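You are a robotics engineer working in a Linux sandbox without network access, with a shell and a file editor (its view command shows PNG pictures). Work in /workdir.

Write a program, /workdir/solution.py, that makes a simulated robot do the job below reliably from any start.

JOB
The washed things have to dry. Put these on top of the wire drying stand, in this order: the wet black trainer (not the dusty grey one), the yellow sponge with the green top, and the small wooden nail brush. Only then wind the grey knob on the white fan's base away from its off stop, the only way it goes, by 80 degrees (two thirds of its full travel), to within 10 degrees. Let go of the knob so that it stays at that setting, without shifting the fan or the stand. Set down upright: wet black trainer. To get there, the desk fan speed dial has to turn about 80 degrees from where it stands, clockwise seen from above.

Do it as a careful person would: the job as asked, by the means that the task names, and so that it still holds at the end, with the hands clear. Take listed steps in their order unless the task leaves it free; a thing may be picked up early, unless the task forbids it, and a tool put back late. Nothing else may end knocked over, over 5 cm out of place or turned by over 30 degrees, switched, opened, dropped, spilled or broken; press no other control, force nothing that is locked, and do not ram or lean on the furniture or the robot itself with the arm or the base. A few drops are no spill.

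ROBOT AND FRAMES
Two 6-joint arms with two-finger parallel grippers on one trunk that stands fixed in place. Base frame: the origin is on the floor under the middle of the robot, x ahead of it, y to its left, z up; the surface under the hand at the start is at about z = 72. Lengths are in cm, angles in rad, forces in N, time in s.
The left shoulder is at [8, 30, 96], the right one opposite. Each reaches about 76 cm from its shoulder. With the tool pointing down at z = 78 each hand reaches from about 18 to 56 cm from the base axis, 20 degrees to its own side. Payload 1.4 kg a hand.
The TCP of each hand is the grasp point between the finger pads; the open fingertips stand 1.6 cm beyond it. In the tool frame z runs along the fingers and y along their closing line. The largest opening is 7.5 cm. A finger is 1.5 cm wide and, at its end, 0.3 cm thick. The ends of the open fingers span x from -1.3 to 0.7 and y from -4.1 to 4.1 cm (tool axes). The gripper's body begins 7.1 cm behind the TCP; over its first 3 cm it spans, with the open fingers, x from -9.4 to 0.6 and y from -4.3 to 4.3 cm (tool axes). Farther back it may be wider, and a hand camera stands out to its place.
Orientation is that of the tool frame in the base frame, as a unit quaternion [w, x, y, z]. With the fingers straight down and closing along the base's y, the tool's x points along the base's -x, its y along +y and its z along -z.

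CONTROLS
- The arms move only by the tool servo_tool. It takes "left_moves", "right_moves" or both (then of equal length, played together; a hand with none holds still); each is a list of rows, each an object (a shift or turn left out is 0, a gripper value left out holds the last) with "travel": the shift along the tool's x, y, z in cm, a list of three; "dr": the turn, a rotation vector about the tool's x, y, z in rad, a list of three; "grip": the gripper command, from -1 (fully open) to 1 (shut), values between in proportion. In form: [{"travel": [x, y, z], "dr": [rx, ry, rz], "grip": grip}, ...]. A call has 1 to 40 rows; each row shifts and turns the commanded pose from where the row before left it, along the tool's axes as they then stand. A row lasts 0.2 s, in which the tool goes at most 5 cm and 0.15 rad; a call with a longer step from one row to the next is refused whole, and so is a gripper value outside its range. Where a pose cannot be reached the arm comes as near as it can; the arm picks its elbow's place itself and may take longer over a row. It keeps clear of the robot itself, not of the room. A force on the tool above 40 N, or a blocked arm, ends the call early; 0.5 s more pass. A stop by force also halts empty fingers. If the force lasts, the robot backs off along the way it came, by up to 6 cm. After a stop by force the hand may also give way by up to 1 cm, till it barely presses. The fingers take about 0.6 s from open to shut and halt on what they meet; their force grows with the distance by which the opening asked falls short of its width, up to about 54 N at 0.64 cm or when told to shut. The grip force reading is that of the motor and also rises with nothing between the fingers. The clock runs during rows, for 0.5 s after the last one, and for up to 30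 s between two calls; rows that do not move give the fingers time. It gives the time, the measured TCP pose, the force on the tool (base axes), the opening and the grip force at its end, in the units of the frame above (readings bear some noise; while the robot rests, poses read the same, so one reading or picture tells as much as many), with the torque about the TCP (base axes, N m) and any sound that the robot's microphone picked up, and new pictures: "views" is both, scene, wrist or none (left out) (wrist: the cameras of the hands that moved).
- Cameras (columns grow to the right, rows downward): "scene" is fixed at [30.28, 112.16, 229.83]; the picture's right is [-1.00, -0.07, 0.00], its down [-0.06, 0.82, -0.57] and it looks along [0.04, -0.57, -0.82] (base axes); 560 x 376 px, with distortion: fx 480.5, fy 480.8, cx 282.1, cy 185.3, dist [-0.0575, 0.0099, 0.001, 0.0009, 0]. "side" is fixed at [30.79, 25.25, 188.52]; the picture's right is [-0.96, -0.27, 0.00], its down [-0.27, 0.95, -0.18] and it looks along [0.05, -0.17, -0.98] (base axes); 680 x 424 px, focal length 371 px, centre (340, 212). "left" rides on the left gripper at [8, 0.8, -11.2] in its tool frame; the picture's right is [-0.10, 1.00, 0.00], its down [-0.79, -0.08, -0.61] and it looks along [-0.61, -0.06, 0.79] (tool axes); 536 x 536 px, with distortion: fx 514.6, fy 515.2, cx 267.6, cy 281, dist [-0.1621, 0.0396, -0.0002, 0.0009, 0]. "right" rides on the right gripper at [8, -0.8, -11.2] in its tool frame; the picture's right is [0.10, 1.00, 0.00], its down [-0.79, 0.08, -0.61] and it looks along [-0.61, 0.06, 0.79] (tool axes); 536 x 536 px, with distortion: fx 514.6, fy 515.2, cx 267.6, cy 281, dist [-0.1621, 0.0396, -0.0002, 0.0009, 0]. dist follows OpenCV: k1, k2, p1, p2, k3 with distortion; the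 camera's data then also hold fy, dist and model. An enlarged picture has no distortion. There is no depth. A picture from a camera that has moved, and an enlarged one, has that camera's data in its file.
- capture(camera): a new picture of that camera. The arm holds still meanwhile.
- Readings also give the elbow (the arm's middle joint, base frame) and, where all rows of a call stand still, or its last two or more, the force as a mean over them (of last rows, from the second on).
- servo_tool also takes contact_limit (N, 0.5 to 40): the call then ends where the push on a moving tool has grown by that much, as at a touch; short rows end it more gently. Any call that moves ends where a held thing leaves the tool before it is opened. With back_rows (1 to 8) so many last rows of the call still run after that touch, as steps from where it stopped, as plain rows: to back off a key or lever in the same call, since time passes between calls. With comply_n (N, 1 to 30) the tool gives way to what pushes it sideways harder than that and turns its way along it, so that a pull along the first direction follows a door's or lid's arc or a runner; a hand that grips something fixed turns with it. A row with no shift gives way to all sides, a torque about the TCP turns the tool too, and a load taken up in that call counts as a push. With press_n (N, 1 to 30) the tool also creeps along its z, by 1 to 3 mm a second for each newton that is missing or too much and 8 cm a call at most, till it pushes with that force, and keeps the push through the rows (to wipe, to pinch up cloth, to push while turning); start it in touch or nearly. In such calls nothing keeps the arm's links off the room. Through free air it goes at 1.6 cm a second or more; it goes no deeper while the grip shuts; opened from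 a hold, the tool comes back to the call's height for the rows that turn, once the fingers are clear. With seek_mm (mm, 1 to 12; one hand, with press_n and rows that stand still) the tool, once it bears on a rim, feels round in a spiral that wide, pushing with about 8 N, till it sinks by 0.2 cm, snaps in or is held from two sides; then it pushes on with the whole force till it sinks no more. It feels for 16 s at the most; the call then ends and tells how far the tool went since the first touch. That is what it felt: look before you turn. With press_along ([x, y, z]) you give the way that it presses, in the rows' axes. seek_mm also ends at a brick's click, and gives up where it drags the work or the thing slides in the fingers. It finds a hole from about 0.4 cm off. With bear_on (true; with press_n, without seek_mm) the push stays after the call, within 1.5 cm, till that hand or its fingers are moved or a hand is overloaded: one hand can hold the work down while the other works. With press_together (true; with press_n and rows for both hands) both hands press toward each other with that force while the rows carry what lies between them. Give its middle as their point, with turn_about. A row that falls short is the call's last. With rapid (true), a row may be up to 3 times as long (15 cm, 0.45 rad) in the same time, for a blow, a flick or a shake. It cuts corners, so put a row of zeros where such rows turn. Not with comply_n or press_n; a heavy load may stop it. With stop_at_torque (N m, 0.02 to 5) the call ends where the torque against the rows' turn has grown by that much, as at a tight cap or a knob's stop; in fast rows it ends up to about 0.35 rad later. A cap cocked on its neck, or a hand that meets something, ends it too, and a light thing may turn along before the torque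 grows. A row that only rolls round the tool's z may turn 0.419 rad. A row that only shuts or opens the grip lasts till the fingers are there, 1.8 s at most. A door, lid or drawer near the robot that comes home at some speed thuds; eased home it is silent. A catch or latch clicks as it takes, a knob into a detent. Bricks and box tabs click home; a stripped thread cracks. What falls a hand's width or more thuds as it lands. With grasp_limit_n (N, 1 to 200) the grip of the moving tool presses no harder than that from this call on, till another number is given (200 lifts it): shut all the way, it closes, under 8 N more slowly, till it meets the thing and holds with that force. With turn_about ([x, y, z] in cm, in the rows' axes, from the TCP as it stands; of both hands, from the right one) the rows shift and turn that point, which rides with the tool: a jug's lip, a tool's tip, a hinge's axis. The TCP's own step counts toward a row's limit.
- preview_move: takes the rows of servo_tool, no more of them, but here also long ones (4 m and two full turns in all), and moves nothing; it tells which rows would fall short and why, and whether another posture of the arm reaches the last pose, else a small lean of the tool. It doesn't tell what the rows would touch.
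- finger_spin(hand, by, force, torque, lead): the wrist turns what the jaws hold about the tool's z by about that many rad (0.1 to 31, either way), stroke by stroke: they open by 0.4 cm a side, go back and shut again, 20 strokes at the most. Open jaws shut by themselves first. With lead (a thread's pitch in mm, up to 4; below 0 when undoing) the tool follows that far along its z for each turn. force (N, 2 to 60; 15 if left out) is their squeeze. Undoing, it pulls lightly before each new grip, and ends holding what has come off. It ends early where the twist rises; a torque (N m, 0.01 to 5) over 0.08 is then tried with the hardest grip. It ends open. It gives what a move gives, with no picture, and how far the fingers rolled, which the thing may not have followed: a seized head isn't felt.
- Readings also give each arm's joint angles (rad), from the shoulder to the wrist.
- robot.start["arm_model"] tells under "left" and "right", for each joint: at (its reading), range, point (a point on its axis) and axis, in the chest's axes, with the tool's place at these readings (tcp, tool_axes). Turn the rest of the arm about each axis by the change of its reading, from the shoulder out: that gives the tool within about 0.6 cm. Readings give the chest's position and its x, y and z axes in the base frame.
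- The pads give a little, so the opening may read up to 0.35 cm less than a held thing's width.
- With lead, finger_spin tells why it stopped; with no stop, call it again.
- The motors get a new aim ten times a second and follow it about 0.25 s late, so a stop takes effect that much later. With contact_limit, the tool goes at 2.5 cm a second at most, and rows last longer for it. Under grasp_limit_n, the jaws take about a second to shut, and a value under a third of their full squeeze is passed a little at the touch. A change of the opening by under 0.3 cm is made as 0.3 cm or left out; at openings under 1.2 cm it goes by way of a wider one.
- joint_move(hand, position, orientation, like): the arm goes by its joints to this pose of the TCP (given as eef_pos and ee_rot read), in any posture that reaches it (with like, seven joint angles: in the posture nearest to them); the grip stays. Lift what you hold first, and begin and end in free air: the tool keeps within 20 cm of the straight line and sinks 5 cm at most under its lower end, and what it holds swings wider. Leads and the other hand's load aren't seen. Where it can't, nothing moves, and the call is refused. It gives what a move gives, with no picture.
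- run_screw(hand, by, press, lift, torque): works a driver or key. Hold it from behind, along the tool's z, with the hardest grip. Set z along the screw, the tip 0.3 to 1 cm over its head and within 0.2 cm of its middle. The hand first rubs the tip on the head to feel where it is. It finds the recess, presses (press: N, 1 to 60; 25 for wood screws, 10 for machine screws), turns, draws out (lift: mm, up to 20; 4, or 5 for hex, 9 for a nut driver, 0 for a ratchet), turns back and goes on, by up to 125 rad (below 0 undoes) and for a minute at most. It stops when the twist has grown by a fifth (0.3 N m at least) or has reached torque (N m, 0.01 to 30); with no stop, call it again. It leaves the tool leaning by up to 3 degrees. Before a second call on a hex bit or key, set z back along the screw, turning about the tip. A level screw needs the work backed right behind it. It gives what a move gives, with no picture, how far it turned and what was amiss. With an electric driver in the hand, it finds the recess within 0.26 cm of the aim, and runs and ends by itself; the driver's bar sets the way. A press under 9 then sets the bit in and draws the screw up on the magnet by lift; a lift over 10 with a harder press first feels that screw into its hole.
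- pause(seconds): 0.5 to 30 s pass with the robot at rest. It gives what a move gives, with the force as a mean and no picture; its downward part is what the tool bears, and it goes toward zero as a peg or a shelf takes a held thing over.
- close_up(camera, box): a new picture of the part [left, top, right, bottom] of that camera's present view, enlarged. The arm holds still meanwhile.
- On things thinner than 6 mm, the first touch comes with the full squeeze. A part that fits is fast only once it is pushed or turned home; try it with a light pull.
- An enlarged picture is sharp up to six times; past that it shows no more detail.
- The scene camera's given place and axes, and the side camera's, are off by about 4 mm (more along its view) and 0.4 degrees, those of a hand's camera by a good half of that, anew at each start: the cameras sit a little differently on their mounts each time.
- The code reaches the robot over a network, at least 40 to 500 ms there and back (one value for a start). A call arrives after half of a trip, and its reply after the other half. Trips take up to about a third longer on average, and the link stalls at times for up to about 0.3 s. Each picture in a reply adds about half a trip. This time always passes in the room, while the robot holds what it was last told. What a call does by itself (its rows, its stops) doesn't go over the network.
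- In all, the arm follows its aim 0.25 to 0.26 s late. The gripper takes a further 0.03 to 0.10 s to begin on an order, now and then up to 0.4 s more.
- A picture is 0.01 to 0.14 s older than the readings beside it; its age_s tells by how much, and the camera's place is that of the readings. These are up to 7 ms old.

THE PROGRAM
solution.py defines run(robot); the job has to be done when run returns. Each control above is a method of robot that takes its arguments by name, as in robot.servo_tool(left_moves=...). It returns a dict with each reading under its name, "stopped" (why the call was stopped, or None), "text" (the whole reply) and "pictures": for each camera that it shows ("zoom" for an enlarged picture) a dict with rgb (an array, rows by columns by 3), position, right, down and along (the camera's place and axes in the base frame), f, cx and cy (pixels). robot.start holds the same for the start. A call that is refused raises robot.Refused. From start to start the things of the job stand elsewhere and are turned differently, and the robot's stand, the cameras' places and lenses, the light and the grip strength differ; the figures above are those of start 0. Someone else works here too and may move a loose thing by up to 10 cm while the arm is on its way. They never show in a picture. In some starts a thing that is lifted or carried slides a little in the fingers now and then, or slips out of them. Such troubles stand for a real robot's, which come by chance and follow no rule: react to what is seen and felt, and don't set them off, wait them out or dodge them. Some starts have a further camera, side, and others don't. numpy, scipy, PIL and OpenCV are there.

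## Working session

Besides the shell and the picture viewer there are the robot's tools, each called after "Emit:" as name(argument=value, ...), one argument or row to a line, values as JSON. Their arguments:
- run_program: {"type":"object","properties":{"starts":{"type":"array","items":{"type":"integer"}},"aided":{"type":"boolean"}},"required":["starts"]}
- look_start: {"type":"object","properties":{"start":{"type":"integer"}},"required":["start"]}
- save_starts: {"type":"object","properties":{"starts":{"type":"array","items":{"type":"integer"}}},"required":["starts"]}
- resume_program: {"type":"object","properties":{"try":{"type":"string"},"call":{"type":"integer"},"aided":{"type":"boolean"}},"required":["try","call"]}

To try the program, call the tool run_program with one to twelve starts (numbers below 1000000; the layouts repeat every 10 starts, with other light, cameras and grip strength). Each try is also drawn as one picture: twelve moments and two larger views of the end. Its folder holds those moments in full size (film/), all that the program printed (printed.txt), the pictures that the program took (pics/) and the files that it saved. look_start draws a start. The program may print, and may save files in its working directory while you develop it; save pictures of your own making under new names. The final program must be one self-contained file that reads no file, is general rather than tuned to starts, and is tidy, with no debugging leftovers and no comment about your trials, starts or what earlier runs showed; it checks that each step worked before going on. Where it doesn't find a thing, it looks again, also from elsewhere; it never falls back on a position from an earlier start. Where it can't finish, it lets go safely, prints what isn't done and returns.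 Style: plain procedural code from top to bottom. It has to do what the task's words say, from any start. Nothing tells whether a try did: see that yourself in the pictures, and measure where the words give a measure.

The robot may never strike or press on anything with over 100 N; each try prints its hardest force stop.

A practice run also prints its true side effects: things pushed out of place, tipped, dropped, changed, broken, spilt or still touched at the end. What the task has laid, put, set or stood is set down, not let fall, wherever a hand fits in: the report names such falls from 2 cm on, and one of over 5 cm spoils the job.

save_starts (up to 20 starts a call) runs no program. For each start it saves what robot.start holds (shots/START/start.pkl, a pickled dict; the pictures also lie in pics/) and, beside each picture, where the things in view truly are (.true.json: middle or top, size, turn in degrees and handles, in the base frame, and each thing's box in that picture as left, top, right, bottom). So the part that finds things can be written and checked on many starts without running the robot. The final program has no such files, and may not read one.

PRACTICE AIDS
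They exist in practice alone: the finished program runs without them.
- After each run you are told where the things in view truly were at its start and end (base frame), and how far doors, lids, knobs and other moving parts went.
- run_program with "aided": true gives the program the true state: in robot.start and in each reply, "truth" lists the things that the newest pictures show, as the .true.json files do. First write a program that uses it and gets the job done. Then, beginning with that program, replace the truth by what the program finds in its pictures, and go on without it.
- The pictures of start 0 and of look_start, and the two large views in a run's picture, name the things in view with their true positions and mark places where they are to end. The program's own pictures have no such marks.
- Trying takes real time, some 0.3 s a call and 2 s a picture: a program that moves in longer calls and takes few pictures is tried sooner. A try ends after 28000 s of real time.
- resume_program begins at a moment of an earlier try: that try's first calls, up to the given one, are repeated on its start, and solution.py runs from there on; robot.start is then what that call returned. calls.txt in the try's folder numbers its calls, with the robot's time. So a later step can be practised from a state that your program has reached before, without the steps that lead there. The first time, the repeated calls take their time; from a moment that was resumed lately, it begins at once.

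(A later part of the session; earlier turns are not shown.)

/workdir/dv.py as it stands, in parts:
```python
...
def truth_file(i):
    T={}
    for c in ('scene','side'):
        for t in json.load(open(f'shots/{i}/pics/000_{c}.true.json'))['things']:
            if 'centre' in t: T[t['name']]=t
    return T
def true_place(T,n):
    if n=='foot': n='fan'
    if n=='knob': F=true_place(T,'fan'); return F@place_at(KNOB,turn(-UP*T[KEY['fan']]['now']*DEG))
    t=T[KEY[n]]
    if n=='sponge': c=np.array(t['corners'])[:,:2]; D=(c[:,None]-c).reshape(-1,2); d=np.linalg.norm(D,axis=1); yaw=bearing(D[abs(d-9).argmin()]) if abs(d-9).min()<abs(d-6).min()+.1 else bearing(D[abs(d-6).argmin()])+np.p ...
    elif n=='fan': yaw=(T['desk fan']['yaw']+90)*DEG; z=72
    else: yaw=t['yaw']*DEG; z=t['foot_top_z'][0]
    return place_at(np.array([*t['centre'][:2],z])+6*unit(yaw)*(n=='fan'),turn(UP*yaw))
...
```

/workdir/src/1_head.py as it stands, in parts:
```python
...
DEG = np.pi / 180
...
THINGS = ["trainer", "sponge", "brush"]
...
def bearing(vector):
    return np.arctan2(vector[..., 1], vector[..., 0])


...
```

```bash
cd /workdir && cat src/6_job.py; cat src/dev.py
```

```text
# ---------------------------------------------------------------- the three things

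SQUEEZE = {"trainer": 200, "sponge": 8, "brush": 25}
ALONG_TOP = (0.4, 0.7, 0, 0, 0, 0.05)  # Steps of a fit from close by that keeps a thing's height.


def withdraw(world, hand):
    at = station(world, hand)
    move(world, hand, [backed(at, LOW), backed(at, HOVER)], 1.2)


def still_held(world):
    """Whether the thing is still between the fingers; if it is gone, note where it was lost."""
    held = world.held
    if world.readings[held.hand + "_grip_width"] > 0.4 * held.width:
        return True
    world.places[held.name] = tool_place(station(world, held.hand)) @ held.in_hand
    world.places[held.name][2, 3] = TABLE_Z
    world.held = None
    return False


def come_down(world, grip):
    """Bring the open fingers round the thing, looking on the way; return the station reached."""
    name, hand, target = grip.name, grip.hand, grip.station
    on_thing = np.linalg.inv(world.places[name]) @ tool_place(target)
    set_fingers(world, hand, OPEN)
    if not travel(world, hand, backed(target, HOVER), slack=0.8):
        return None
    for height, steps in ((HOVER, (1, 1, 0.6, 0, 0, 0.1)), (LOW, ALONG_TOP)):
        if height == LOW:
            world.handled.add(name)
            move(world, hand, [raised(target, LOW + 0.8)], 1.0)
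            move(world, hand, [raised(target, LOW)], 1.0)
        if look_again(world, name, hand, steps) > (2.3 if name == "trainer" else 3.5):
            return None
        target = station_of(world.places[name] @ on_thing)
        target[2] = np.clip(target[2], grip.station[2] - 0.6, grip.station[2] + 0.9)
    set_fingers(world, hand, grip.opening)
    # Each short step down takes up the sideways lag that the joints' friction left in the last.
    for height in (4.4, 3.7, 3.1, 1.6, 0.3, 0):
        move(world, hand, [raised(target, height)], 0.8, contact_limit=14)
        if np.linalg.norm((station(world, hand) - raised(target, height))[:3]) > 1.5:
            return None
    # The fingers hide the trainer's collar now; the width that they close to tells instead.
    if name != "trainer" and look_again(world, name, hand, (0.3, 0.3, 0, 0, 0, 0), 0.15) == np.inf:
        return None
    return target


def pick_up(world, grip):
    """Take the thing and lift it a little; return whether it is held."""
    name, hand = grip.name, grip.hand
    target = come_down(world, grip)
    if target is not None:
        width = set_fingers(world, hand, 0, grasp_limit_n=min(20, SQUEEZE[name]))
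        if SQUEEZE[name] > 20:
            width = set_fingers(world, hand, 0, grasp_limit_n=SQUEEZE[name])
        if 0.55 * grip.width < width < grip.width + 0.9:
            world.held = grip
            del world.places[name]
            reach(world, hand, [raised(target, 4)], 1.0, slack=1.0)
            if still_held(world):
                return True
        set_fingers(world, hand, grip.opening)
    withdraw(world, hand)
    return False


def let_go(world):
    held = world.held
    world.places[held.name] = tool_place(station(world, held.hand)) @ held.in_hand
    set_fingers(world, held.hand, release_opening(held))
    world.held = None
    withdraw(world, held.hand)


def set_on_stand(world, spot):
    """Carry the held thing over its spot and set it down by feel; return whether that was done."""
    held = world.held
    for _ in range(4):
        arrived = travel(world, held.hand, raised(spot.station, 4.5), slack=0.8)
        if not still_held(world):
            return False
        if check_on(world, "stand") < 2 and arrived:
            press_down(world, held.hand, 4.4)
            if not still_held(world):
                return False
            if -2.5 < station(world, held.hand)[2] - spot.station[2] < 3.8:
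                let_go(world)
                world.places[held.name] = spot.place
                return True
            move(world, held.hand, [raised(spot.station, 6)], 1.0)
        spot = plan_spot(world, [held])
        if not spot:
            break
    raise Unfinished(f"no clear spot on the stand was reached with the {held.name}")


def is_on_stand(world, name):
    place = world.places[name]
    middle = middle_of(name, place)
    return (middle[2] > STAND_Z and stand_margin(world, middle) > 1
            and (name != "trainer" or place[2, 2] > 0.9))


def put_on_stand(world, name):
    """Go on till the thing has been set down on the stand and is seen to lie there."""
    misses = 0
    for _ in range(8):
        grips = clear_grips(world, name)
        spot = grips and plan_spot(world, grips)
        if not spot:
            raise Unfinished(f"the {name} cannot be reached")
        if pick_up(world, spot.grip) and set_on_stand(world, spot):
            # Seen from the fixed cameras, the trainer may hide the small things.
            seen = name != "trainer" and look_again(world, name, spot.grip.hand, ALONG_TOP) < 3.5
            park(world)
            if look_again(world, name) == np.inf and not seen:
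                find(world, [name])
            if is_on_stand(world, name):
                return
        else:
            misses += 1
            find(world, [name], fixed=misses % 3 != 0)
    raise Unfinished(f"the {name} did not stay in the hand or on the stand")


# ---------------------------------------------------------------- the knob

def look_at_fan(world, outlook):
    """Go to an outlook before the knob and fit the fan's foot; return how far off it was."""
    fan = world.places["fan"]
    if not travel(world, "right", knob_station(fan, *outlook), slack=0.6):
        raise Unfinished("the knob cannot be reached")
    place, quality = fit_near(world, "foot", fan, [snap(world, "right")], (1, 1, 1.5, 0.04, 0.04, 0.1))
    if quality < (FAIR if outlook == KNOB_NEAR else GOOD):
        return np.inf
    world.places["fan"] = place
    return np.linalg.norm(apply(place, KNOB) - apply(fan, KNOB))


def read_knob(world, expected):
    """The knob's angle in degrees, clockwise from pointing at the fan's stem."""
    for _ in range(4):
        moved = look_at_fan(world, KNOB_FAR)
        if moved == np.inf:
            find(world, ["fan"])
        if moved > 2.5:
            continue
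        fan = world.places["fan"]
        guesses = [fan @ place_at(KNOB, turn(-UP * (expected + off) * DEG)) for off in (0, -25, 25, -50)]
        centre = middle_of("knob", guesses[0])
        view = make_view(world, snap(world, "right", centre, 4), centre, VIEW_RADII["knob"], 400)
        knob, quality = fit(world, [view], "knob", guesses, (0.3, 0.3, 0.6, 0, 0, 0.2))
        if quality > GOOD:
            return -bearing((np.linalg.inv(fan) @ knob)[:3, 0]) / DEG
    raise Unfinished("the knob's setting cannot be seen")


def sight_knob(world, angle):
    """See the knob and the fingertips in one picture, which cancels the camera's own error.

    Return the fan's place as the hand has to take it, or None if the knob isn't there.
    """
    fan, tool = world.places["fan"], tool_place(station(world, "right"))
    guess = fan @ place_at(KNOB, turn(-UP * angle * DEG))
    centre = middle_of("knob", guess)
    view = make_view(world, snap(world, "right", centre, 5.5), centre, 4.4, 400)
    view.valid[:] = True
    knob, _ = fit(world, [view], "profile", [guess], (0.3, 0.3, 0.4, 0, 0, 0))
    fingers, _ = fit(world, [view], "fingers", [tool], (0.25, 0.25, 0.25, 0, 0, 0))
    log('   sight',((knob - guess - fingers + tool)[:3, 3]@fan[:3,:3]).round(2),'dark %.2f'%grade_of(view, ["dark"])[paint(view, "profile", knob) > 0].mean()) #DEV
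    if grade_of(view, ["dark"])[paint(view, "profile", knob) > 0].mean() < 0.2:
        return None
    return place_at((knob - guess - fingers + tool)[:3, 3], np.eye(3)) @ fan


def wind_knob(world, angle, goal):
    """Turn the knob from one angle to about another.

    The fan's cage hangs over the knob, so the hand comes in low and turns it in short strokes.
    """
    hand, gap = "right", obstacles(world, without=("fan",))

    def at(pose, swing):
        return knob_station(world.places["fan"], *pose, swing)

    def clearance(swing):
        stations = np.array([at(KNOB_GRIP, swing), at(KNOB_ENTRY, swing)])
        return min(2.0, room(gap, hand, stations, hand_balls(KNOB_OPENING))) - abs(swing) / 30

    middle = max((0, 4, -4), key=lambda swing: min(clearance(swing - 10), clearance(swing + 10)))
    entry = max((middle, middle + 8, middle - 8), key=clearance)
    strokes = int(np.ceil(abs(goal - angle) / 21))
    sweep = (goal - angle) / strokes + np.sign(goal - angle)  # The soft joints lose a little of it.
    set_fingers(world, hand, KNOB_OPENING)
    fan = None if reach(world, hand, [at(KNOB_ENTRY, entry)], 1.2) else sight_knob(world, angle)
    if fan is not None:
        world.places["fan"] = fan
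        stroke = [at(KNOB_GRIP, middle + share * sweep) for share in np.linspace(0.5, -0.5, 5)]
        stopped = reach(world, hand, [at(KNOB_ABOVE, entry), stroke[0]], 0.5)
        for left in reversed(range(strokes)):
            if stopped or not 2.5 < set_fingers(world, hand, 0, grasp_limit_n=7) < 3.7:
                break
            stopped = follow(world, hand, stroke, 0.7)
            set_fingers(world, hand, KNOB_OPENING)
            if left and not stopped:
                stopped = follow(world, hand, stroke[::-1], 1.0)
                if np.linalg.norm((station(world, hand) - stroke[0])[:3]) > 0.4:
                    stopped = move(world, hand, stroke[:1], 0.5)
        set_fingers(world, hand, KNOB_OPENING)
        move(world, hand, [at(KNOB_ABOVE, entry), at(KNOB_ENTRY, entry)], 0.8)
    move(world, hand, [at(KNOB_NEAR, 0)], 1.2)
    set_fingers(world, hand, OPEN)


def set_knob(world, by):
    set_fingers(world, "right", OPEN)
    angle = read_knob(world, 0)
    goal = angle + by
    for tolerance in (5, 5, 5, 6, 7, 7):
        if not 1.5 < look_at_fan(world, KNOB_NEAR) < np.inf:
            wind_knob(world, angle, goal)
        angle = read_knob(world, goal)
        if abs(goal - angle) < tolerance:
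            return
    raise Unfinished(f"the knob stands {abs(goal - angle):.0f} degrees off its setting")


# ---------------------------------------------------------------- the job

def run(robot):
    world = SimpleNamespace(robot=robot, readings=robot.start, places={}, held=None, handled=set())
    to_do = [f"{name} on the stand" for name in THINGS] + ["knob set"]
    try:
        for hand in PARKED:
            move(world, hand, [raised(station(world, hand), 7), PARKED[hand]])
        find(world, ["fan", "stand", *THINGS])
        for name in THINGS:
            put_on_stand(world, name)
            to_do.pop(0)
        for name in THINGS:
            if check_on(world, name) > 2 and not is_on_stand(world, name):
                to_do.insert(0, f"{name} on the stand")
                put_on_stand(world, name)
                to_do.pop(0)
        set_knob(world, 80)
        print("Done: trainer, sponge and brush are on the stand, and the knob is set.")
    except (Unfinished, robot.Refused) as reason:
        print(f"Not done: {', '.join(to_do)} ({reason}).")
    if world.held:
        for _ in range(3):
            press_down(world, world.held.hand, 6)
        let_go(world)
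    park(world)


# ================= DEV HARNESS
import pickle as _pk, time as _tm, traceback as _tb
_LOG=open('log.txt','w'); _T={}; _REC=[]; _IMS=[]; _S={'pic':None}
def log(*a): print(*a,file=_LOG,flush=True)
_KEY={'profile':'desk fan speed dial','fingers':'-','collar':'wet trainer','trainer':'wet trainer','brush':'nail brush','stand':'wire drying stand','sponge':'sponge','fan':'desk fan speed dial','knob':'desk fan speed dial','foot':'desk fan speed dial'}
def _true(n):
    T=_T; t=T.get(_KEY[n])
    if t is None: return None
    if n=='sponge': c=np.array(t['corners'])[:,:2]; D=(c[:,None]-c).reshape(-1,2); d=np.linalg.norm(D,axis=1); yaw=bearing(D[abs(d-9).argmin()]) if abs(d-9).min()<abs(d-6).min()+.1 else bearing(D[abs(d-6).argmin()])+np.pi/2; z=t['centre'][2]-1.6
    elif n in('fan','knob','foot','profile'): yaw=(T.get('desk fan',{'yaw':-129})['yaw']+90)*DEG-(n in('knob','profile'))*t['now']*DEG; z=72
    else: yaw=t.get('yaw',0)*DEG; z=t['foot_top_z'][0]
    return place_at(np.array([*t['centre'][:2],z])+6*unit(yaw)*(n in('fan','foot')),turn(UP*yaw))
def _err(n,P):
    Q=_true(n)
    if Q is None or P is None: return ''
    return 'err %s tilt %s'%(np.r_[(P-Q)[:3,3],wrap(bearing(P[:3,0])-bearing(Q[:3,0]),2*np.pi if n in('trainer','collar','fan','knob','foot') else np.pi)/DEG].round(1),_T[_KEY[n]].get('tilt'))
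np.set_printoptions(suppress=True)
def _st(s): return ' '.join('%.1f'%v for v in np.r_[s[:3],s[3:]/DEG])
_call=call
def call(world,control,**a):
    r=_call(world,control,**a)
    for t in r.get('truth',[]):
        if 'centre' in t:
            o=_T.get(t['name'])
            if o and t['name'] in _KEY.values() and (np.linalg.norm(np.subtract(o['centre'],t['centre']))>.09 or abs(o.get('now',0)-t.get('now',0))>.4): log('      truth',t['name'],t['centre'],t.get('yaw',''),t.get('tilt',''),t.get('now',''))
            _T[t['name']]=t
    if control=='servo_tool':
        h='left' if 'left_moves' in a else 'right'; rows=a[h+'_moves']
        log('%6.1f'%r['time_s'],h[0],'n%d'%len(rows),('grip %.2f'%rows[0]['grip']) if 'grip' in rows[0] else 'PRESS' if 'press_n' in a else '',_st(station(world,h)),'w',r[h+'_grip_width'],'F',np.round(r[h+'_wrist_force']).astype(int),('STOP '+r['stopped'][:75]) if r['stopped'] else '',r.get('sound',''))
    elif r.get('pictures'):
        for k,p in r['pictures'].items():
            p=dict(p); p['jpg']=cv2.imencode('.png' if a.get('camera') in SHOULDERS else '.jpg',p.pop('rgb'))[1]
            _REC.append(dict(camera=a.get('camera'),key=k,pic=p,T=dict(_T),places=dict(world.places),held=world.held and dict(vars(world.held)),r={k:v for k,v in world.readings.items() if k not in('pictures','truth','text','arm_model')}))
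    return r
_fit=fit
def fit(world,views,name,guesses,*a,**k):
    P,q=_fit(world,views,name,guesses,*a,**k)
    if len(guesses)==1 or name=='knob':
        log('   fit',name,'#%d'%(len(_REC)-1),'q %.2f'%q,'up',(P[:2,2]/DEG).round(0),'moved %.1f'%shifted_by(name,guesses[0],P),_err(name,P))
        for v in filter(None,views):
            im=np.clip(v.rgb[:,:,::-1]*1.3,0,255).astype(np.uint8); im[~v.valid]//=2
            im[cv2.morphologyEx(paint(v,name,P),cv2.MORPH_GRADIENT,np.ones((2,2),np.uint8))>0]=(0,255,0)
            im=cv2.resize(im,(220,220)); cv2.putText(im,'%d %s %.2f'%(len(_REC)-1,name,q),(2,12),0,.45,(0,255,255)); _IMS.append(im)
    return P,q
_search=search
def search(world,pictures,name,*a,**k):
    P,q=_search(world,pictures,name,*a,**k); log('   search',name,'#%d'%(len(_REC)-1),'q %.2f'%q,P is not None and (P[:3,3].round(1),P[:3,2].round(1)),_err(name,P)); return P,q
_plan_spot=plan_spot
def plan_spot(world,grips,*a,**k):
    s=_plan_spot(world,grips,*a,**k); log('== plan',grips[0].name,s and (s.grip.hand,_st(s.grip.station),'%.1f'%s.grip.merit,'->',_st(s.station),'%.1f'%s.merit)); return s
_plan_path=plan_path
def plan_path(world,hand,goal,*a,**k):
    p=_plan_path(world,hand,goal,*a,**k); log('   path',' > '.join(_st(s) for s in p) if p else 'NONE to '+_st(goal)); return p
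_read_knob=read_knob
def read_knob(world,*a):
    r=_read_knob(world,*a); log('   READ %.1f true %s'%(r,_T.get(_KEY['knob'],{}).get('now'))); return r
_run=run
def run(robot):
    for t in robot.start.get('truth',[]):
        if 'centre' in t: _T[t['name']]=t
    t0=_tm.process_time()
    try: _run(robot)
    except Exception: log(_tb.format_exc()); print(_tb.format_exc()[-600:])
    log('cpu',_tm.process_time()-t0); _pk.dump(_REC,open('rec.pkl','wb'))
    if _IMS:
        while len(_IMS)%8: _IMS.append(0*_IMS[0])
        cv2.imwrite('fits.jpg',np.vstack([np.hstack(_IMS[i:i+8]) for i in range(0,len(_IMS),8)]))
```

```bash
cd /workdir && cat sm.sh lg.sh; ls runs | tail -12; head -70 runs/020_start61*/log.txt | cut -c1-190
```

```text
for d in runs/$1*; do echo -n "${d#runs/}: "; awk '/fit foot/{exit} 1' $d/log.txt | grep -E "== plan|STOP|grip 1.00|thud|search|NONE|Error" | awk '/== plan/{printf "%s%s ", substr($3,1,2), ($4=="None"?"-NONE":"")} /search/{printf "s%s%s ", substr($2,1,1), substr($5,2)} /grip 1.00/{printf "(%s) ", $13} /left the/{printf "LEFT "} /STOP/{printf "STOP "} /thud/{printf "THUD "} /path NONE/{printf "NOPATH "} /Error/{printf "ERROR "}'; grep READ $d/log.txt | awk '{printf "|%s/%s", $2,$4}'; echo; done
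#!/bin/bash
# lg.sh run [pattern]: key lines of a log
grep -E "${2:-fit|search|==|STOP|grip|PRESS|truth|NONE|Error|line|cpu}" /workdir/runs/$1*/log.txt | cut -c1-150 | sed 's/  */ /g'
019_start58
019_start59
020_start60
020_start61
020_start62
020_start63
020_start64
020_start65
020_start66
020_start67
020_start68
020_start69
   2.7 l n10  21.1 32.9 100.1 10.0 0.2 15.4 w 7.5 F [2 0 2]  
   5.5 r n10  21.2 -33.0 100.1 -10.2 -0.3 15.1 w 7.5 F [0 1 0]  
   search fan #0 q 0.70 (array([ 65.5, -32.9,  72. ]), array([0., 0., 1.])) err [-0.4 -0.9  0.  -6. ] tilt None
   search stand #0 q 0.87 (array([57.8,  3.7, 72. ]), array([0., 0., 1.])) err [-0.4  0.   0.   0.8] tilt 0
   search trainer #0 q 0.47 (array([31.6, 32.9, 72. ]), array([0., 0., 1.])) err [-1.4  0.5  0.   5.4] tilt 0
   search sponge #0 q 0.61 (array([ 34.3, -17.2,  72. ]), array([0., 0., 1.])) err [ 0.1 -0.2  0.  -0.7] tilt None
   search brush #0 q 0.00 False 
  11.8 r n1 grip -1.00 21.2 -33.0 100.1 -10.2 -0.3 15.1 w 7.5 F [1 1 2]  
   path 21.3 -32.2 100.0 -7.8 -0.3 14.2 > 22.6 -26.1 99.8 11.1 -0.1 6.5 > 23.7 -20.8 99.5 27.3 0.0 0.0
  14.4 r n7  23.4 -20.8 99.4 27.3 0.4 0.2 w 7.5 F [-4 -2 -3]  
   search trainer #1 q 0.17 (array([34.2,  2.6, 72. ]), array([0., 0., 1.])) err [  1.2 -29.8   0.  124.4] tilt 0
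   search brush #1 q 0.00 False 
  16.8 r n1 grip -1.00 23.4 -20.8 99.4 27.4 0.4 0.2 w 7.5 F [-2 -2 -2]  
   path 22.2 -19.7 99.5 32.3 0.2 0.1 > 21.0 -18.7 99.5 37.0 0.0 0.0 > 20.9 -18.7 99.5 37.2 0.0 0.0
  18.5 r n3  21.2 -18.6 99.6 37.1 0.2 -0.2 w 7.5 F [2 1 1]  
   search trainer #2 q 0.00 False 
   search brush #2 q 0.56 (array([38.7, 12.8, 72. ]), array([0., 0., 1.])) err [ 0.4  2.2  0.  -5.5] tilt 0
   path 21.1 -25.0 99.8 16.0 0.1 6.6 > 21.0 -32.4 100.0 -8.0 0.0 14.4 > 21.0 -33.0 100.0 -10.0 0.0 15.0
  22.9 r n9  20.8 -33.1 100.3 -9.7 -0.2 14.9 w 7.5 F [1 0 3]  
  23.9 l n1 grip -1.00 21.1 33.0 100.0 10.0 0.2 15.4 w 7.5 F [1 0 0]  
   path 21.5 32.1 99.9 8.5 0.2 15.4 > 27.0 20.6 98.2 -11.2 0.1 15.3 > 35.8 2.2 95.3 -43.0 0.0 15.0
  27.7 l n13  35.8 2.4 95.2 -42.3 -0.2 15.6 w 7.5 F [-8  6 -3]  
   search trainer #3 q 0.00 False 
   path 27.0 20.7 98.1 -11.0 -0.1 15.3 > 21.3 32.4 99.9 9.0 0.0 15.0 > 21.0 33.0 100.0 10.0 0.0 15.0
  33.3 l n13  21.3 33.3 100.4 9.5 0.9 14.8 w 7.5 F [ 2 -1  1]  
  34.3 r n1 grip -1.00 20.8 -33.2 100.2 -9.9 -0.2 14.9 w 7.5 F [1 2 2]  
   path 20.6 -33.0 100.0 -9.5 -0.2 13.7 > 20.5 -32.9 99.9 -9.4 -0.1 13.2 > 18.4 -31.0 99.5 -4.6 0.0 0.0
  36.5 r n5  18.3 -31.0 99.2 -4.1 0.1 0.2 w 7.5 F [-2 -1 -2]  
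   search trainer #4 q 0.00 False 
  39.0 r n1 grip -1.00 18.3 -31.0 99.2 -4.1 0.2 0.2 w 7.5 F [-2 -1 -2]  
   path 30.6 -31.3 99.5 -3.4 0.1 0.1 > 37.3 -31.4 99.5 -2.6 0.0 0.0 > 37.3 -31.4 99.5 -2.6 0.0 0.0
  42.2 r n9  37.5 -31.6 99.7 -3.0 0.1 0.5 w 7.5 F [-7 -1 -4]  
   search trainer #5 q 0.00 False 
   path 29.6 -32.3 99.9 -6.3 0.1 7.4 > 21.3 -33.0 100.0 -9.9 0.0 14.8 > 21.0 -33.0 100.0 -10.0 0.0 15.0
  46.7 r n7  21.4 -33.1 99.9 -9.9 -0.7 14.8 w 7.5 F [4 2 3]  
  47.7 l n1 grip -1.00 21.2 33.3 100.4 9.4 0.9 14.7 w 7.5 F [1 0 0]  
   path 21.2 32.8 100.4 7.7 0.9 14.2 > 21.1 27.5 100.1 -8.9 0.4 8.9 > 20.9 18.7 99.5 -37.2 0.0 0.0
  50.8 l n9  20.9 18.5 99.4 -36.6 -0.2 0.4 w 7.5 F [-4  2 -3]  
   search trainer #6 q 0.70 (array([32.7, 30.5, 72. ]), array([0., 0., 1.])) err [-0.3 -1.9  0.  12.1] tilt 0
   path 21.0 27.0 99.7 -9.2 -0.1 9.0 > 21.0 32.6 100.0 8.8 0.0 14.6 > 21.0 33.0 100.0 10.0 0.0 15.0
  55.3 l n9  21.1 32.8 100.3 9.3 0.3 14.7 w 7.5 F [2 0 2]  
== plan trainer ('left', '27.1 33.9 77.8 -53.9 -8.0 28.0', '4.1', '->', '50.4 7.0 90.6 -26.9 -8.0 28.0', '12.1')
  63.9 l n1 grip -1.00 21.1 32.8 100.3 9.3 0.3 14.5 w 7.5 F [1 0 1]  
   path 21.1 32.8 100.3 9.2 0.3 14.5 > 22.1 33.4 99.8 -1.1 -3.8 15.2 > 25.4 36.2 86.3 -53.9 -8.0 28.0
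  67.2 l n11  25.3 36.0 86.4 -53.8 -8.0 27.8 w 7.5 F [-4 -4  0]  
   fit collar #7 q 0.36 up [0. 0.] moved 2.7 err [ 1.8 -0.3 -0.5 12.1] tilt 0
  70.3 l n9  23.9 38.4 94.3 -53.9 -8.8 28.4 w 7.5 F [ 0 -2 -3]  
   path 22.4 35.5 97.3 -21.4 -4.4 21.6 > 21.0 33.0 100.0 9.9 0.0 15.0 > 21.0 33.0 100.0 10.0 0.0 15.0
  73.9 l n11  20.9 33.1 100.1 10.0 0.1 15.7 w 7.5 F [-1  0 -4]  
   search trainer #8 q 0.49 (array([31.6, 32.9, 72. ]), array([0., 0., 1.])) err [-1.4  0.5  0.   6.4] tilt 0
  76.8 l n1 grip -1.00 20.9 33.1 100.1 10.0 0.1 15.7 w 7.5 F [-2  1 -2]  
   path 20.8 33.0 100.1 9.7 0.1 15.7 > 19.2 32.1 99.8 7.3 0.1 15.4 > 16.1 30.5 99.2 2.7 0.0 15.0
  78.8 l n4  16.4 30.6 99.7 2.6 0.2 15.3 w 7.5 F [1 3 1]  
   search trainer #9 q 0.54 (array([36.3, 33.7, 72. ]), array([0., 0., 1.])) err [ 3.3  1.3  0.  -2.1] tilt 0
   path 19.1 32.0 99.9 6.9 0.1 15.1 > 20.7 32.9 100.0 9.6 0.0 15.0 > 21.0 33.0 100.0 10.0 0.0 15.0
  82.4 l n4  20.4 32.8 99.5 9.6 0.3 14.3 w 7.5 F [-2 -2 -4]  
== plan trainer ('left', '31.6 38.7 77.8 -68.1 -8.0 22.0', '4.2', '->', '50.4 7.0 90.6 -26.9 -8.0 22.0', '12.2')
  90.5 l n1 grip -1.00 20.4 32.8 99.6 9.7 0.3 14.4 w 7.5 F [-1  0 -2]  
   path 20.5 32.8 99.5 9.3 0.3 14.5 > 23.0 34.8 97.0 -10.9 -3.9 16.3 > 30.8 40.7 86.3 -68.1 -8.0 22.0
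  94.6 l n14  31.0 40.8 86.3 -67.8 -7.4 21.9 w 7.5 F [-4 -3 -1]  
   fit collar #10 q 0.49 up [0. 0.] moved 3.2 err [ 0.4  0.1 -0.5 -2.1] tilt 0
  97.7 l n9  30.2 42.6 94.4 -67.8 -8.6 22.7 w 7.5 F [ 1 -1 -1]  
   path 25.7 38.0 97.1 -29.1 -4.3 18.9 > 21.0 33.0 100.0 9.8 0.0 15.0 > 21.0 33.0 100.0 10.0 0.0 15.0
 101.5 l n13  21.3 33.3 100.2 9.6 0.4 15.8 w 7.5 F [2 3 0]  
   search trainer #11 q 0.49 (array([31.6, 32.8, 72. ]), array([0., 0., 1.])) err [-1.4  0.4  0.   5.4] tilt 0
 104.2 l n1 grip -1.00 21.3 33.2 100.2 9.5 0.3 15.9 w 7.5 F [1 2 0]  
   path 20.7 33.0 100.2 9.1 0.3 15.9 > 19.8 32.6 100.0 8.2 0.1 15.7 > 14.4 30.5 99.2 3.5 0.0 15.0
 106.4 l n4  14.2 30.4 99.2 4.0 -0.1 15.1 w 7.5 F [1 3 0]  
   search trainer #12 q 0.51 (array([36.1, 33.9, 72. ]), array([0., 0., 1.])) err [ 3.1  1.5  0.  -3.3] tilt 0
   path 19.9 32.6 99.9 9.0 -0.0 15.0 > 20.4 32.8 100.0 9.5 0.0 15.0 > 21.0 33.0 100.0 10.0 0.0 15.0
```

```bash
cd /workdir && head -70 runs/020_start63*/log.txt | cut -c1-190
```

```text
   2.8 l n10  21.3 33.0 100.4 9.6 0.2 15.2 w 7.51 F [ 2 -2  0]  
   5.7 r n10  21.2 -33.2 100.1 -10.2 -0.1 15.6 w 7.51 F [2 1 1]  
   search fan #0 q 0.41 (array([50.3,  7.4, 72. ]), array([0., 0., 1.])) err [ -15.6   39.4    0.  -113.3] tilt None
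   search stand #0 q 0.80 (array([58.2,  0.6, 72. ]), array([0., 0., 1.])) err [-0.6 -0.2  0.  -0.4] tilt 0
   search trainer #0 q 0.58 (array([47.6, 30.5, 72. ]), array([0., 0., 1.])) err [-1.7  0.4  0.  -2.5] tilt 0
   search sponge #0 q 0.64 (array([ 32.5, -22.7,  72. ]), array([0., 0., 1.])) err [-1.  -0.1  0.   0.8] tilt None
   search brush #0 q 0.00 False 
  13.6 r n1 grip -1.00 21.2 -33.2 100.1 -10.2 -0.1 15.5 w 7.51 F [1 1 1]  
   path 21.4 -32.3 100.1 -7.5 -0.1 14.4 > 22.7 -26.0 99.8 11.7 -0.1 6.5 > 23.7 -20.8 99.5 27.3 0.0 0.0
  16.6 r n8  23.4 -20.7 99.2 27.2 0.5 -0.1 w 7.51 F [-4 -3 -4]  
   search fan #1 q 0.13 (array([35. ,  7.1, 72. ]), array([0., 0., 1.])) err [-31.   39.    0.  -44.9] tilt None
   search brush #1 q 0.72 (array([29. ,  1.1, 72. ]), array([0., 0., 1.])) err [ 0.4  0.6  0.  -2.9] tilt 0
  20.1 r n1 grip -1.00 23.4 -20.7 99.2 27.2 0.5 -0.0 w 7.51 F [-3 -2 -1]  
   path 22.1 -19.6 99.4 32.4 0.2 -0.0 > 21.0 -18.7 99.5 36.8 0.0 0.0 > 20.9 -18.7 99.5 37.2 0.0 0.0
  21.8 r n3  21.1 -18.5 99.7 37.1 0.1 -0.1 w 7.51 F [3 1 2]  
   search fan #2 q 0.00 False 
  23.8 r n1 grip -1.00 21.1 -18.5 99.7 37.1 0.1 -0.1 w 7.51 F [2 1 0]  
   path 23.3 -18.5 98.9 34.5 0.1 2.8 > 28.2 -18.6 96.9 28.3 0.1 9.6 > 32.2 -18.7 95.3 23.4 0.0 15.0
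  26.1 r n5  32.0 -18.6 95.6 24.1 -0.1 15.2 w 7.51 F [-1  1  1]  
   search fan #3 q 0.93 (array([ 67.4, -31.9,  72. ]), array([0., 0., 1.])) err [1.4 0.1 0.  3.4] tilt None
   path 27.1 -25.1 97.6 8.6 -0.0 15.1 > 21.8 -32.0 99.7 -7.7 0.0 15.0 > 21.0 -33.0 100.0 -10.0 0.0 15.0
  31.3 r n7  20.9 -33.0 99.9 -10.5 -0.5 15.0 w 7.51 F [ 2  1 -1]  
== plan trainer ('left', '53.6 27.7 77.8 -2.5 -8.0 40.0', '3.5', '->', '61.2 5.0 90.6 0.6 -8.0 40.0', '6.2')
  38.6 l n1 grip -1.00 21.2 33.0 100.3 9.6 0.2 15.0 w 7.51 F [1 0 2]  
   path 23.0 32.7 99.5 8.3 0.2 16.7 > 29.9 31.5 97.1 5.9 -3.9 22.7 > 49.1 27.9 86.3 -2.5 -8.0 40.0
  42.5 l n12  48.8 28.5 86.2 -1.7 -8.1 39.8 w 7.51 F [-5  1  1]  
   fit collar #4 q 0.43 up [0. 0.] moved 2.4 err [-1.7 -0.1  2.4 -2.5] tilt 0
  46.0 l n10  45.0 28.4 94.3 -1.9 -8.0 40.0 w 7.51 F [4 0 1]  
   path 32.8 30.7 97.2 4.1 -4.0 27.5 > 21.1 33.0 100.0 10.0 0.0 15.2 > 21.0 33.0 100.0 10.0 0.0 15.0
  49.7 l n11  20.6 32.9 100.2 9.4 -0.6 15.4 w 7.51 F [ 1 -1  2]  
   search trainer #5 q 0.57 (array([47.6, 30.6, 72. ]), array([0., 0., 1.])) err [-1.7  0.5  0.  -2.9] tilt 0
== plan trainer ('left', '53.6 27.8 77.8 -2.9 -8.0 40.0', '3.5', '->', '61.2 5.0 90.6 0.6 -8.0 40.0', '6.2')
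  59.1 l n1 grip -1.00 20.6 32.9 100.2 9.4 -0.6 15.3 w 7.51 F [1 0 1]  
   path 21.1 32.7 100.0 9.1 -0.6 15.8 > 28.1 31.5 97.1 6.0 -4.3 22.4 > 49.1 28.0 86.3 -2.9 -8.0 40.0
  62.9 l n12  48.6 28.6 86.1 -1.9 -7.5 39.2 w 7.51 F [-7  0  0]  
  64.0 l n1  49.2 28.0 86.3 -2.8 -7.8 40.2 w 7.51 F [-6 -1 -1]  
   fit collar #6 q 0.42 up [0. 0.] moved 2.5 err [-1.7 -0.2  2.4 -2.9] tilt 0
  67.5 l n10  45.3 28.1 94.7 -3.0 -7.9 40.5 w 7.51 F [4 0 1]  
   path 34.5 30.4 97.1 3.3 -4.0 28.9 > 21.3 33.0 99.9 9.9 0.0 15.3 > 21.0 33.0 100.0 10.0 0.0 15.0
  71.0 l n10  21.1 32.9 100.2 9.3 -0.6 15.4 w 7.51 F [ 2 -2  2]  
   search trainer #7 q 0.58 (array([47.6, 30.7, 72. ]), array([0., 0., 1.])) err [-1.7  0.6  0.  -1.5] tilt 0
== plan trainer ('left', '53.6 28.0 77.8 -1.5 -8.0 40.0', '3.5', '->', '61.2 5.0 90.6 0.6 -8.0 40.0', '6.2')
  80.6 l n1 grip -1.00 21.1 32.9 100.2 9.3 -0.6 15.3 w 7.51 F [ 1 -1  2]  
   path 23.1 32.6 99.5 8.3 -0.6 17.1 > 30.0 31.4 96.9 6.7 -4.3 22.3 > 49.1 28.1 86.3 -1.5 -8.0 40.0
  84.4 l n12  48.6 28.7 85.8 -0.2 -7.5 39.2 w 7.51 F [-7  1  0]  
  85.5 l n1  49.0 28.1 86.1 -1.6 -8.1 40.1 w 7.51 F [-3  0  1]  
   fit collar #8 q 0.42 up [0. 0.] moved 2.5 err [-1.8 -0.1  2.4 -1.5] tilt 0
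  89.1 l n10  45.2 28.1 94.8 -1.8 -8.0 40.6 w 7.51 F [ 5 -1 -1]  
   path 33.9 30.5 97.2 3.9 -4.0 29.1 > 21.1 33.0 100.0 10.0 0.0 15.1 > 21.0 33.0 100.0 10.0 0.0 15.0
  92.5 l n10  21.1 33.0 100.3 9.2 -0.6 15.1 w 7.51 F [2 0 2]  
  93.6 l n1 grip -1.00 21.1 33.0 100.3 9.2 -0.6 15.1 w 7.51 F [ 2 -1  3]  
   path 24.5 31.4 101.3 4.1 -0.3 15.0 > 26.7 30.3 102.0 0.8 0.0 15.0 > 27.3 30.0 102.1 0.0 0.0 15.0
  95.8 l n4  26.9 30.1 101.9 0.5 -0.1 14.2 w 7.51 F [-2  0 -2]  
   search trainer #9 q 0.68 (array([52.9, 28. , 72. ]), array([0., 0., 1.])) err [ 3.6 -2.1  0.  -0.6] tilt 0
   path 26.2 30.4 101.7 1.4 -0.1 14.3 > 24.5 31.3 101.1 4.3 -0.0 14.7 > 21.0 33.0 100.0 10.0 0.0 15.0
  99.7 l n4  21.4 33.1 100.2 9.5 0.3 15.4 w 7.51 F [ 2 -1  2]  
== plan trainer ('left', '58.9 25.4 77.8 -0.6 -8.0 40.0', '3.5', '->', '61.2 5.0 90.6 0.6 -8.0 40.0', '6.2')
 106.5 l n1 grip -1.00 21.4 33.1 100.2 9.5 0.3 15.4 w 7.51 F [1 0 2]  
   path 22.1 32.9 100.0 9.1 0.3 15.8 > 33.5 30.3 96.9 5.9 -3.8 23.9 > 54.5 25.5 86.3 -0.6 -8.0 40.0
 110.7 l n14  53.9 26.1 86.3 -0.2 -7.9 39.9 w 7.51 F [-8  1  0]  
 111.8 l n1  54.8 25.4 86.4 -0.5 -8.0 40.4 w 7.51 F [-1  1  0]  
   fit collar #10 q 0.40 up [0. 0.] moved 1.9 err [ 3.6 -0.2  0.1 -0.6] tilt 0
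      truth wet trainer [49.4, 30.1, 77.5] 180.0 0 
 114.6 l n6  58.9 27.1 84.0 -0.7 -8.3 39.9 w 7.51 F [-8 -1  0]  
      truth wet trainer [49.5, 30.1, 77.6] 180.0 1 
 115.7 l n1  59.0 27.1 83.9 -0.7 -8.2 40.2 w 7.49 F [-6 -1  5]  
   fit collar #11 q 0.28 up [0. 0.] moved 0.7 err [ 3.4  0.4 -0.2 -0.6] tilt 1
      truth wet trainer [49.5, 30.1, 77.5] 178.0 0 
 117.6 l n1 grip -0.17 59.0 27.4 83.8 -0.6 -7.9 40.1 w 4.39 F [-6 -1  2]  
      truth wet trainer [50.3, 30.1, 78.7] 178.0 7 
```

```bash
cd /workdir && cat dv.py ov.py sheet.py | head -90; ls runs/020_start63*/ runs/020_start63*/pics | head -50
```

```text
# offline vision harness
import sys,time,json,pickle,glob
exec(''.join(open('src/'+f).read() for f in('1_head.py','2_shapes.py','3_vision.py','4_plan.py')))
from sheet import sheet
def station(world,hand):
    w,x,y,z=world.readings[hand+'_ee_rot']
    return station_of(place_at(world.readings[hand+'_eef_pos'],Rotation.from_quat([x,y,z,w]).as_matrix()))
KEY={'trainer':'wet trainer','brush':'nail brush','stand':'wire drying stand','sponge':'sponge','fan':'desk fan speed dial'}
def truth_file(i):
    T={}
    for c in ('scene','side'):
        for t in json.load(open(f'shots/{i}/pics/000_{c}.true.json'))['things']:
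            if 'centre' in t: T[t['name']]=t
    return T
def true_place(T,n):
    if n=='foot': n='fan'
    if n=='knob': F=true_place(T,'fan'); return F@place_at(KNOB,turn(-UP*T[KEY['fan']]['now']*DEG))
    t=T[KEY[n]]
    if n=='sponge': c=np.array(t['corners'])[:,:2]; D=(c[:,None]-c).reshape(-1,2); d=np.linalg.norm(D,axis=1); yaw=bearing(D[abs(d-9).argmin()]) if abs(d-9).min()<abs(d-6).min()+.1 else bearing(D[abs(d-6).argmin()])+np.pi/2; z=t['top_z']-3.2
    elif n=='fan': yaw=(T['desk fan']['yaw']+90)*DEG; z=72
    else: yaw=t['yaw']*DEG; z=t['foot_top_z'][0]
    return place_at(np.array([*t['centre'][:2],z])+6*unit(yaw)*(n=='fan'),turn(UP*yaw))
def err(n,P,Q):
    if P is None: return np.array([99,99,99,99.])
    return np.r_[(P-Q)[:3,3],wrap(bearing(P[:3,0])-bearing(Q[:3,0]),2*np.pi if n in('trainer','fan','foot','knob') else np.pi)/DEG]
def show(view,name,place,txt='',grades=None):
    im=np.clip(view.rgb[:,:,::-1]*1.2,0,255).astype(np.uint8); im[~view.valid]//=2
    g=grades or [c for c in dict(MODELS[name])]; G=np.zeros_like(im)
    for k,c in enumerate(g[-3:]): G[...,k]=(view.grades[1+COLOURS.index(c)].clip(-1,1)*view.valid+1)*127
    if place is not None:
        L=paint(view,name,place); e=cv2.morphologyEx(L,cv2.MORPH_GRADIENT,np.ones((2,2),np.uint8))>0; im[e]=(0,255,0)
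    im=np.hstack([im,G]); cv2.putText(im,txt,(2,12),0,.42,(0,255,255)); return im
def records(run):
    R=pickle.load(open(glob.glob(f'runs/{run}*/rec.pkl')[0],'rb'))
    for e in R:
        e['pic']['rgb']=cv2.imdecode(e['pic']['jpg'],1); e['w']=SimpleNamespace(readings=e['r'],places=dict(e['places']),held=e['held'] and SimpleNamespace(**e['held']))
    return R
# ov.py run:idx:name ... -> wrist pictures with the true model outline
exec(open('dv.py').read())
ims=[]; C={}
for a in sys.argv[1:]:
    run,i,n=(a.split(':')+[''])[:3]; R=C.setdefault(run,None) or records(run); C[run]=R; e=R[int(i)]; p=e['pic']; im=np.clip(p['rgb'][:,:,::-1]*1.3,0,255).astype(np.uint8)
    if n and n in e['places']:
        for _,part in MODELS[n]: cv2.polylines(im,[cv2.convexHull(project(p,apply(e['places'][n],part)).astype(np.int32))],True,(0,255,0),1)
    im=cv2.resize(im,(400,400*im.shape[0]//im.shape[1])); cv2.putText(im,a,(3,14),0,.5,(0,255,255)); ims.append(im)
sheet(ims,'v/a.png',min(4,len(ims)),400,400)
import sys, cv2, numpy as np, glob
def sheet(files,out,cols=3,w=560,h=None):
    ims=[]
    for f in files:
        im=cv2.imread(f) if isinstance(f,str) else f
        hh=h or int(w*0.67)
        k=min(w/im.shape[1],hh/im.shape[0])
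        im=cv2.resize(im,None,fx=k,fy=k,interpolation=cv2.INTER_AREA if k<1 else cv2.INTER_CUBIC)
        c=np.zeros((hh,w,3),np.uint8); c[:im.shape[0],:im.shape[1]]=im[:hh,:w]
        if isinstance(f,str): cv2.putText(c,f.split('/')[-1][:-4],(3,14),0,0.45,(0,255,255),1)
        ims.append(c)
    while len(ims)%cols: ims.append(np.zeros_like(ims[0]))
    cv2.imwrite(out,np.vstack([np.hstack(ims[i:i+cols]) for i in range(0,len(ims),cols)]))
if __name__=='__main__':
    sheet(sys.argv[5:],sys.argv[1],int(sys.argv[2]),int(sys.argv[3]),int(sys.argv[4]))
runs/020_start63/:
calls.txt
film
film.png
fits.jpg
log.txt
pics
printed.txt
rec.pkl
solution.py

runs/020_start63/pics:
000_left.json
000_left.png
000_right.json
000_right.png
000_scene.json
000_scene.png
000_side.json
000_side.png
004_scene.json
004_scene.png
008_right.json
008_right.png
012_right.json
012_right.png
016_right.json
016_right.png
022_left.json
022_left.png
026_scene.json
026_scene.png
031_left.json
031_left.png
036_scene.json
036_scene.png
041_left.json
041_left.png
048_left.json
048_left.png
055_left.json
055_left.png
059_left.json
059_left.png
065_scene.json
065_scene.png
069_left.json
069_left.png
073_scene.json
073_scene.png
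```

View /workdir/start0/pics/000_scene.png

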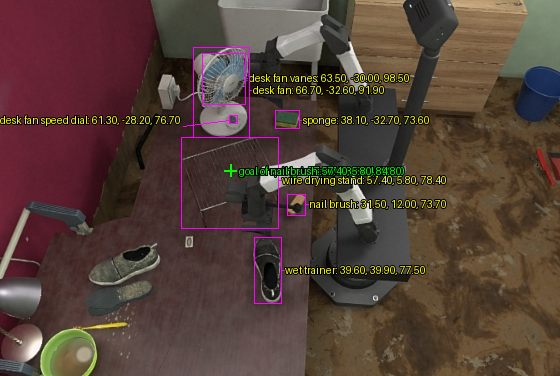

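```bash
cd /workdir && export OMP_NUM_THREADS=1 OPENBLAS_NUM_THREADS=1 && python3 ov.py 020_start63:0 020_start63:4:trainer 020_start63:9:trainer 020_start63:10:trainer 020_start61:0 020_start61:6:trainer 020_start61:7:trainer 020_start61:10:trainer
```

```text
(no output)
```

View /workdir/v/a.png

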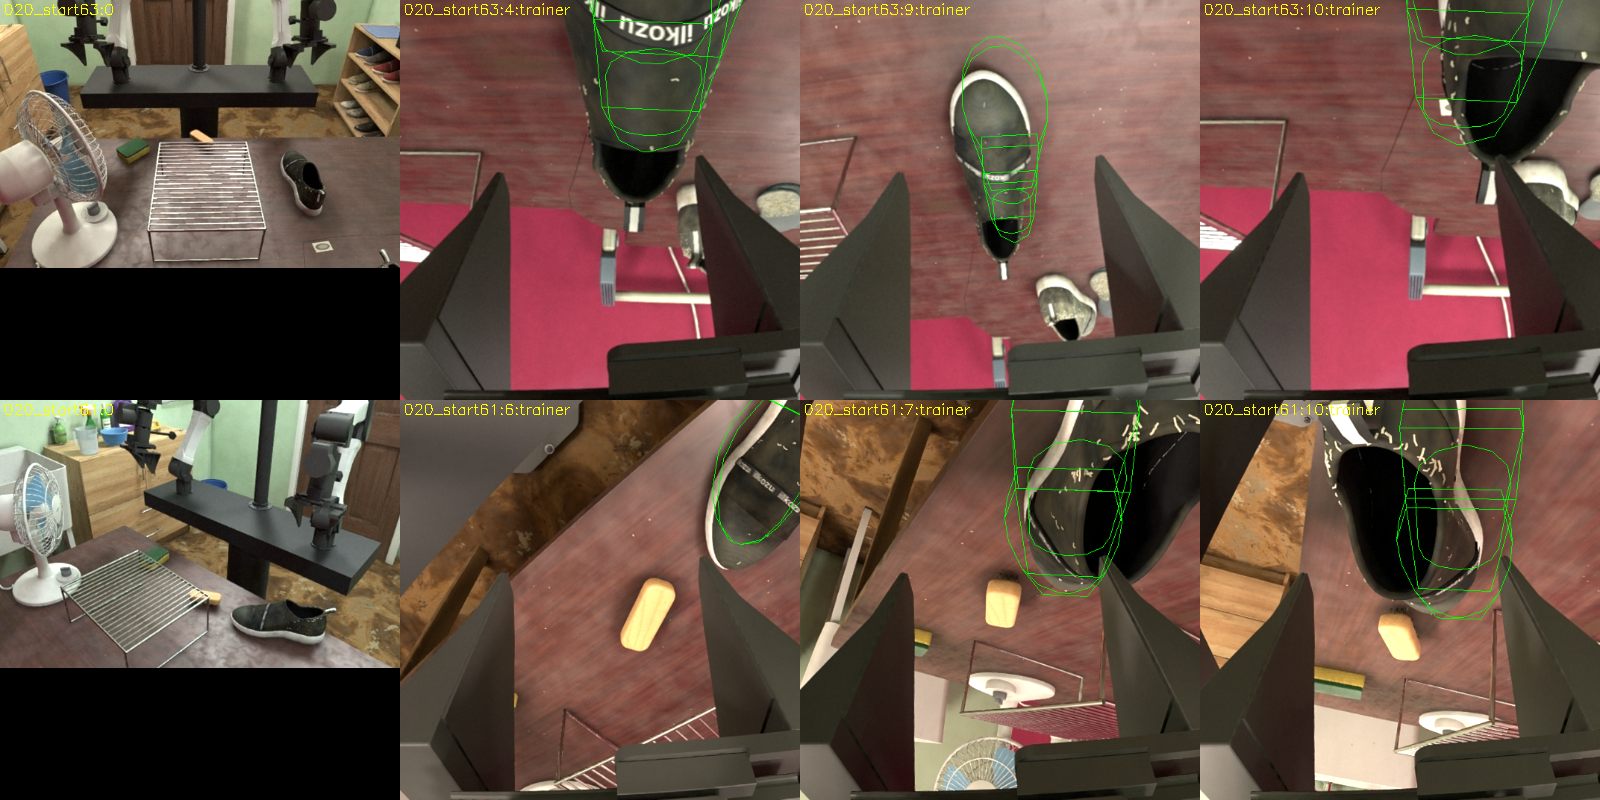

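```bash
cd /workdir && cat mc.py; python3 - <<'E'
exec(open('dv.py').read())
np.set_printoptions(suppress=True,precision=1)
for i in range(10):
    T=truth_file(i); s=''
    for n in ['stand','fan']+THINGS:
        try: P=true_place(T,n); s+='%s %5.1f %5.1f %4.0f | '%(n[:2],*P[:2,3],bearing(P[:3,0])/DEG)
        except KeyError: s+=n+' ? '
    print(i,s)
E
```

```text
import sys,time,json
exec(''.join(open('src/'+f).read() for f in('1_head.py','2_shapes.py','4_plan.py')))
from sheet import sheet
def station(w,h): return w.at[h]
def truth(i):
    T={}
    for c in ('scene','side'):
        for t in json.load(open(f'shots/{i}/pics/000_{c}.true.json'))['things']:
            if 'centre' in t: T[t['name']]=t
    return T
def places(T):
    P={}
    for n,k in (('trainer','wet trainer'),('brush','nail brush'),('stand','wire drying stand')):
        P[n]=place_at([*T[k]['centre'][:2],72],turn(UP*T[k]['yaw']*DEG))
    c=np.array(T['sponge']['corners'])[:,:2]; D=(c[:,None]-c).reshape(-1,2); d=np.linalg.norm(D,axis=1); yaw=bearing(D[abs(d-9).argmin()]) if abs(d-9).min()<abs(d-6).min()+.1 else bearing(D[abs(d-6).argmin()])+np.pi/2
    P['sponge']=place_at([*T['sponge']['centre'][:2],72],turn(UP*yaw))
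    P['fan']=place_at(np.array([*T['desk fan speed dial']['centre'][:2],72])+6*unit(-39*DEG),turn(UP*-39*DEG)); return P
def draw(im,P,col): cv2.polylines(im,[cv2.convexHull((np.c_[55-P[:,1],85-P[:,0]]*4).astype(np.int32))],True,col,1)
ims=[]
for i in (eval(sys.argv[1]) if __name__=='__main__' else []):
    rng=np.random.default_rng(i); P=places(truth(i%10)); im=np.zeros((290,420,3),np.uint8)
    if i>=10:
        for n in('trainer','sponge','brush','stand'):
            for k in range(100):
                s=2 if n=='stand' else 6
                Q=nudged(P[n],np.r_[rng.uniform(-s,s,2),0],UP*rng.uniform(-3.2,3.2),P[n][:3,3])
                w=SimpleNamespace(places=P); C=apply(Q,CORNERS[n]*[1,1,0.1])
                if obstacles(w,(n,))(C).min()>2 and C[:,0].min()>21 and gap_meter(solids_of(n,Q))(np.vstack([apply(P[m],CORNERS[m]) for m in P if m!=n])).min()>2: P[n]=Q; break
    w=SimpleNamespace(places=P,at=dict(PARKED),held=None); out=[]; t0=time.time()
    for n in P:
        for S in solids_of(n,P[n]): draw(im,S,(150,150,150))
    for n in THINGS:
        G=clear_grips(w,n)
        if not G: out.append(n+' NO GRIP'); break
        sp=plan_spot(w,G)
        if not sp: out.append(n+' NO SPOT'); break
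        g=sp.grip; B=hand_balls(g.opening); p1=plan_path(w,g.hand,backed(g.station,HOVER),B)
        w.at[g.hand]=raised(g.station,4); w.held=g
        p2=plan_path(w,g.hand,raised(sp.station,4),np.vstack([B,load_balls(g)]),(n,)); w.held=None
        P[n]=sp.place; draw(im,apply(P[n],CORNERS[n]),(0,255,0))
        for s in(g.station,sp.station): draw(im,apply(tool_place(s),B[:,:3]),(0,128,255) if g.hand=='left' else (255,128,0))
        if p2: cv2.polylines(im,[(np.array([[55-s[1],85-s[0]] for s in [g.station,*p2]])*4).astype(np.int32)],False,(0,0,255))
        w.at[g.hand]=backed(sp.station,HOVER); p3=plan_path(w,g.hand,PARKED[g.hand],B); w.at=dict(PARKED)
        out.append('%s %s l%d g%.1f s%.1f%s'%(n[:2],g.hand[0],round(g.station[5]/DEG),g.merit,sp.merit-g.merit,'' if p1 and p2 and p3 else ' PATH %s'%[bool(p) for p in(p1,p2,p3)]))
    print(i,*out,'%.0fs'%(time.time()-t0),sep=' | ',flush=True)
    cv2.putText(im,str(i),(3,14),0,.5,(255,255,255)); ims.append(im)
if ims: sheet(ims[-12:],sys.argv[2] if len(sys.argv)>2 else 'v/a.png',4,420,290)
0 st  57.4   5.8 -154 | fa  66.0 -32.0  -39 | tr  39.6  39.9  -78 | sp  38.1 -32.7   -9 | br  31.5  12.0   63 | 
1 st  58.2   3.7  -93 | fa  66.0 -32.0  -39 | tr  33.0  32.4  -66 | sp  34.2 -17.0    8 | br  38.3  10.6  118 | 
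2 st  60.4   4.9  -96 | fa  71.0 -32.0  -39 | tr  42.0  41.7  -95 | sp  46.3 -22.0    8 | br  35.2   1.8   12 | 
3 st  58.8   0.8 -180 | fa  66.0 -32.0  -39 | tr  49.3  30.1  180 | sp  33.5 -22.6  136 | br  28.6   0.5   42 | 
4 st  53.4  -0.4  166 | fa  61.0 -37.0  -39 | tr  32.7  36.1   26 | sp  29.0 -14.1  -76 | br  27.9   9.2 -127 | 
5 st  53.1   4.3  -80 | fa  66.0 -32.0  -39 | tr  51.5  33.1 -178 | sp  38.5 -26.2   42 | br  29.2   6.0   65 | 
6 st  49.1   2.7   91 | fa  66.0 -32.0  -39 | tr  53.0  39.5  133 | sp  29.5 -24.0   72 | br  29.2  13.4 -105 | 
7 st  58.0   5.5   83 | fa  71.0 -32.0  -39 | tr  43.2  36.4  170 | sp  44.2 -23.5  172 | br  36.4  16.0  152 | 
8 st  49.9   3.6  176 | fa  61.0 -32.0  -39 | tr  36.9  36.9   47 | sp  30.0 -29.0   41 | br  24.9   5.3   91 | 
9 st  51.6   4.8   89 | fa  66.0 -32.0  -39 | tr  46.7  40.6 -136 | sp  28.9 -14.9  -67 | br  29.2  14.9   52 | 
```

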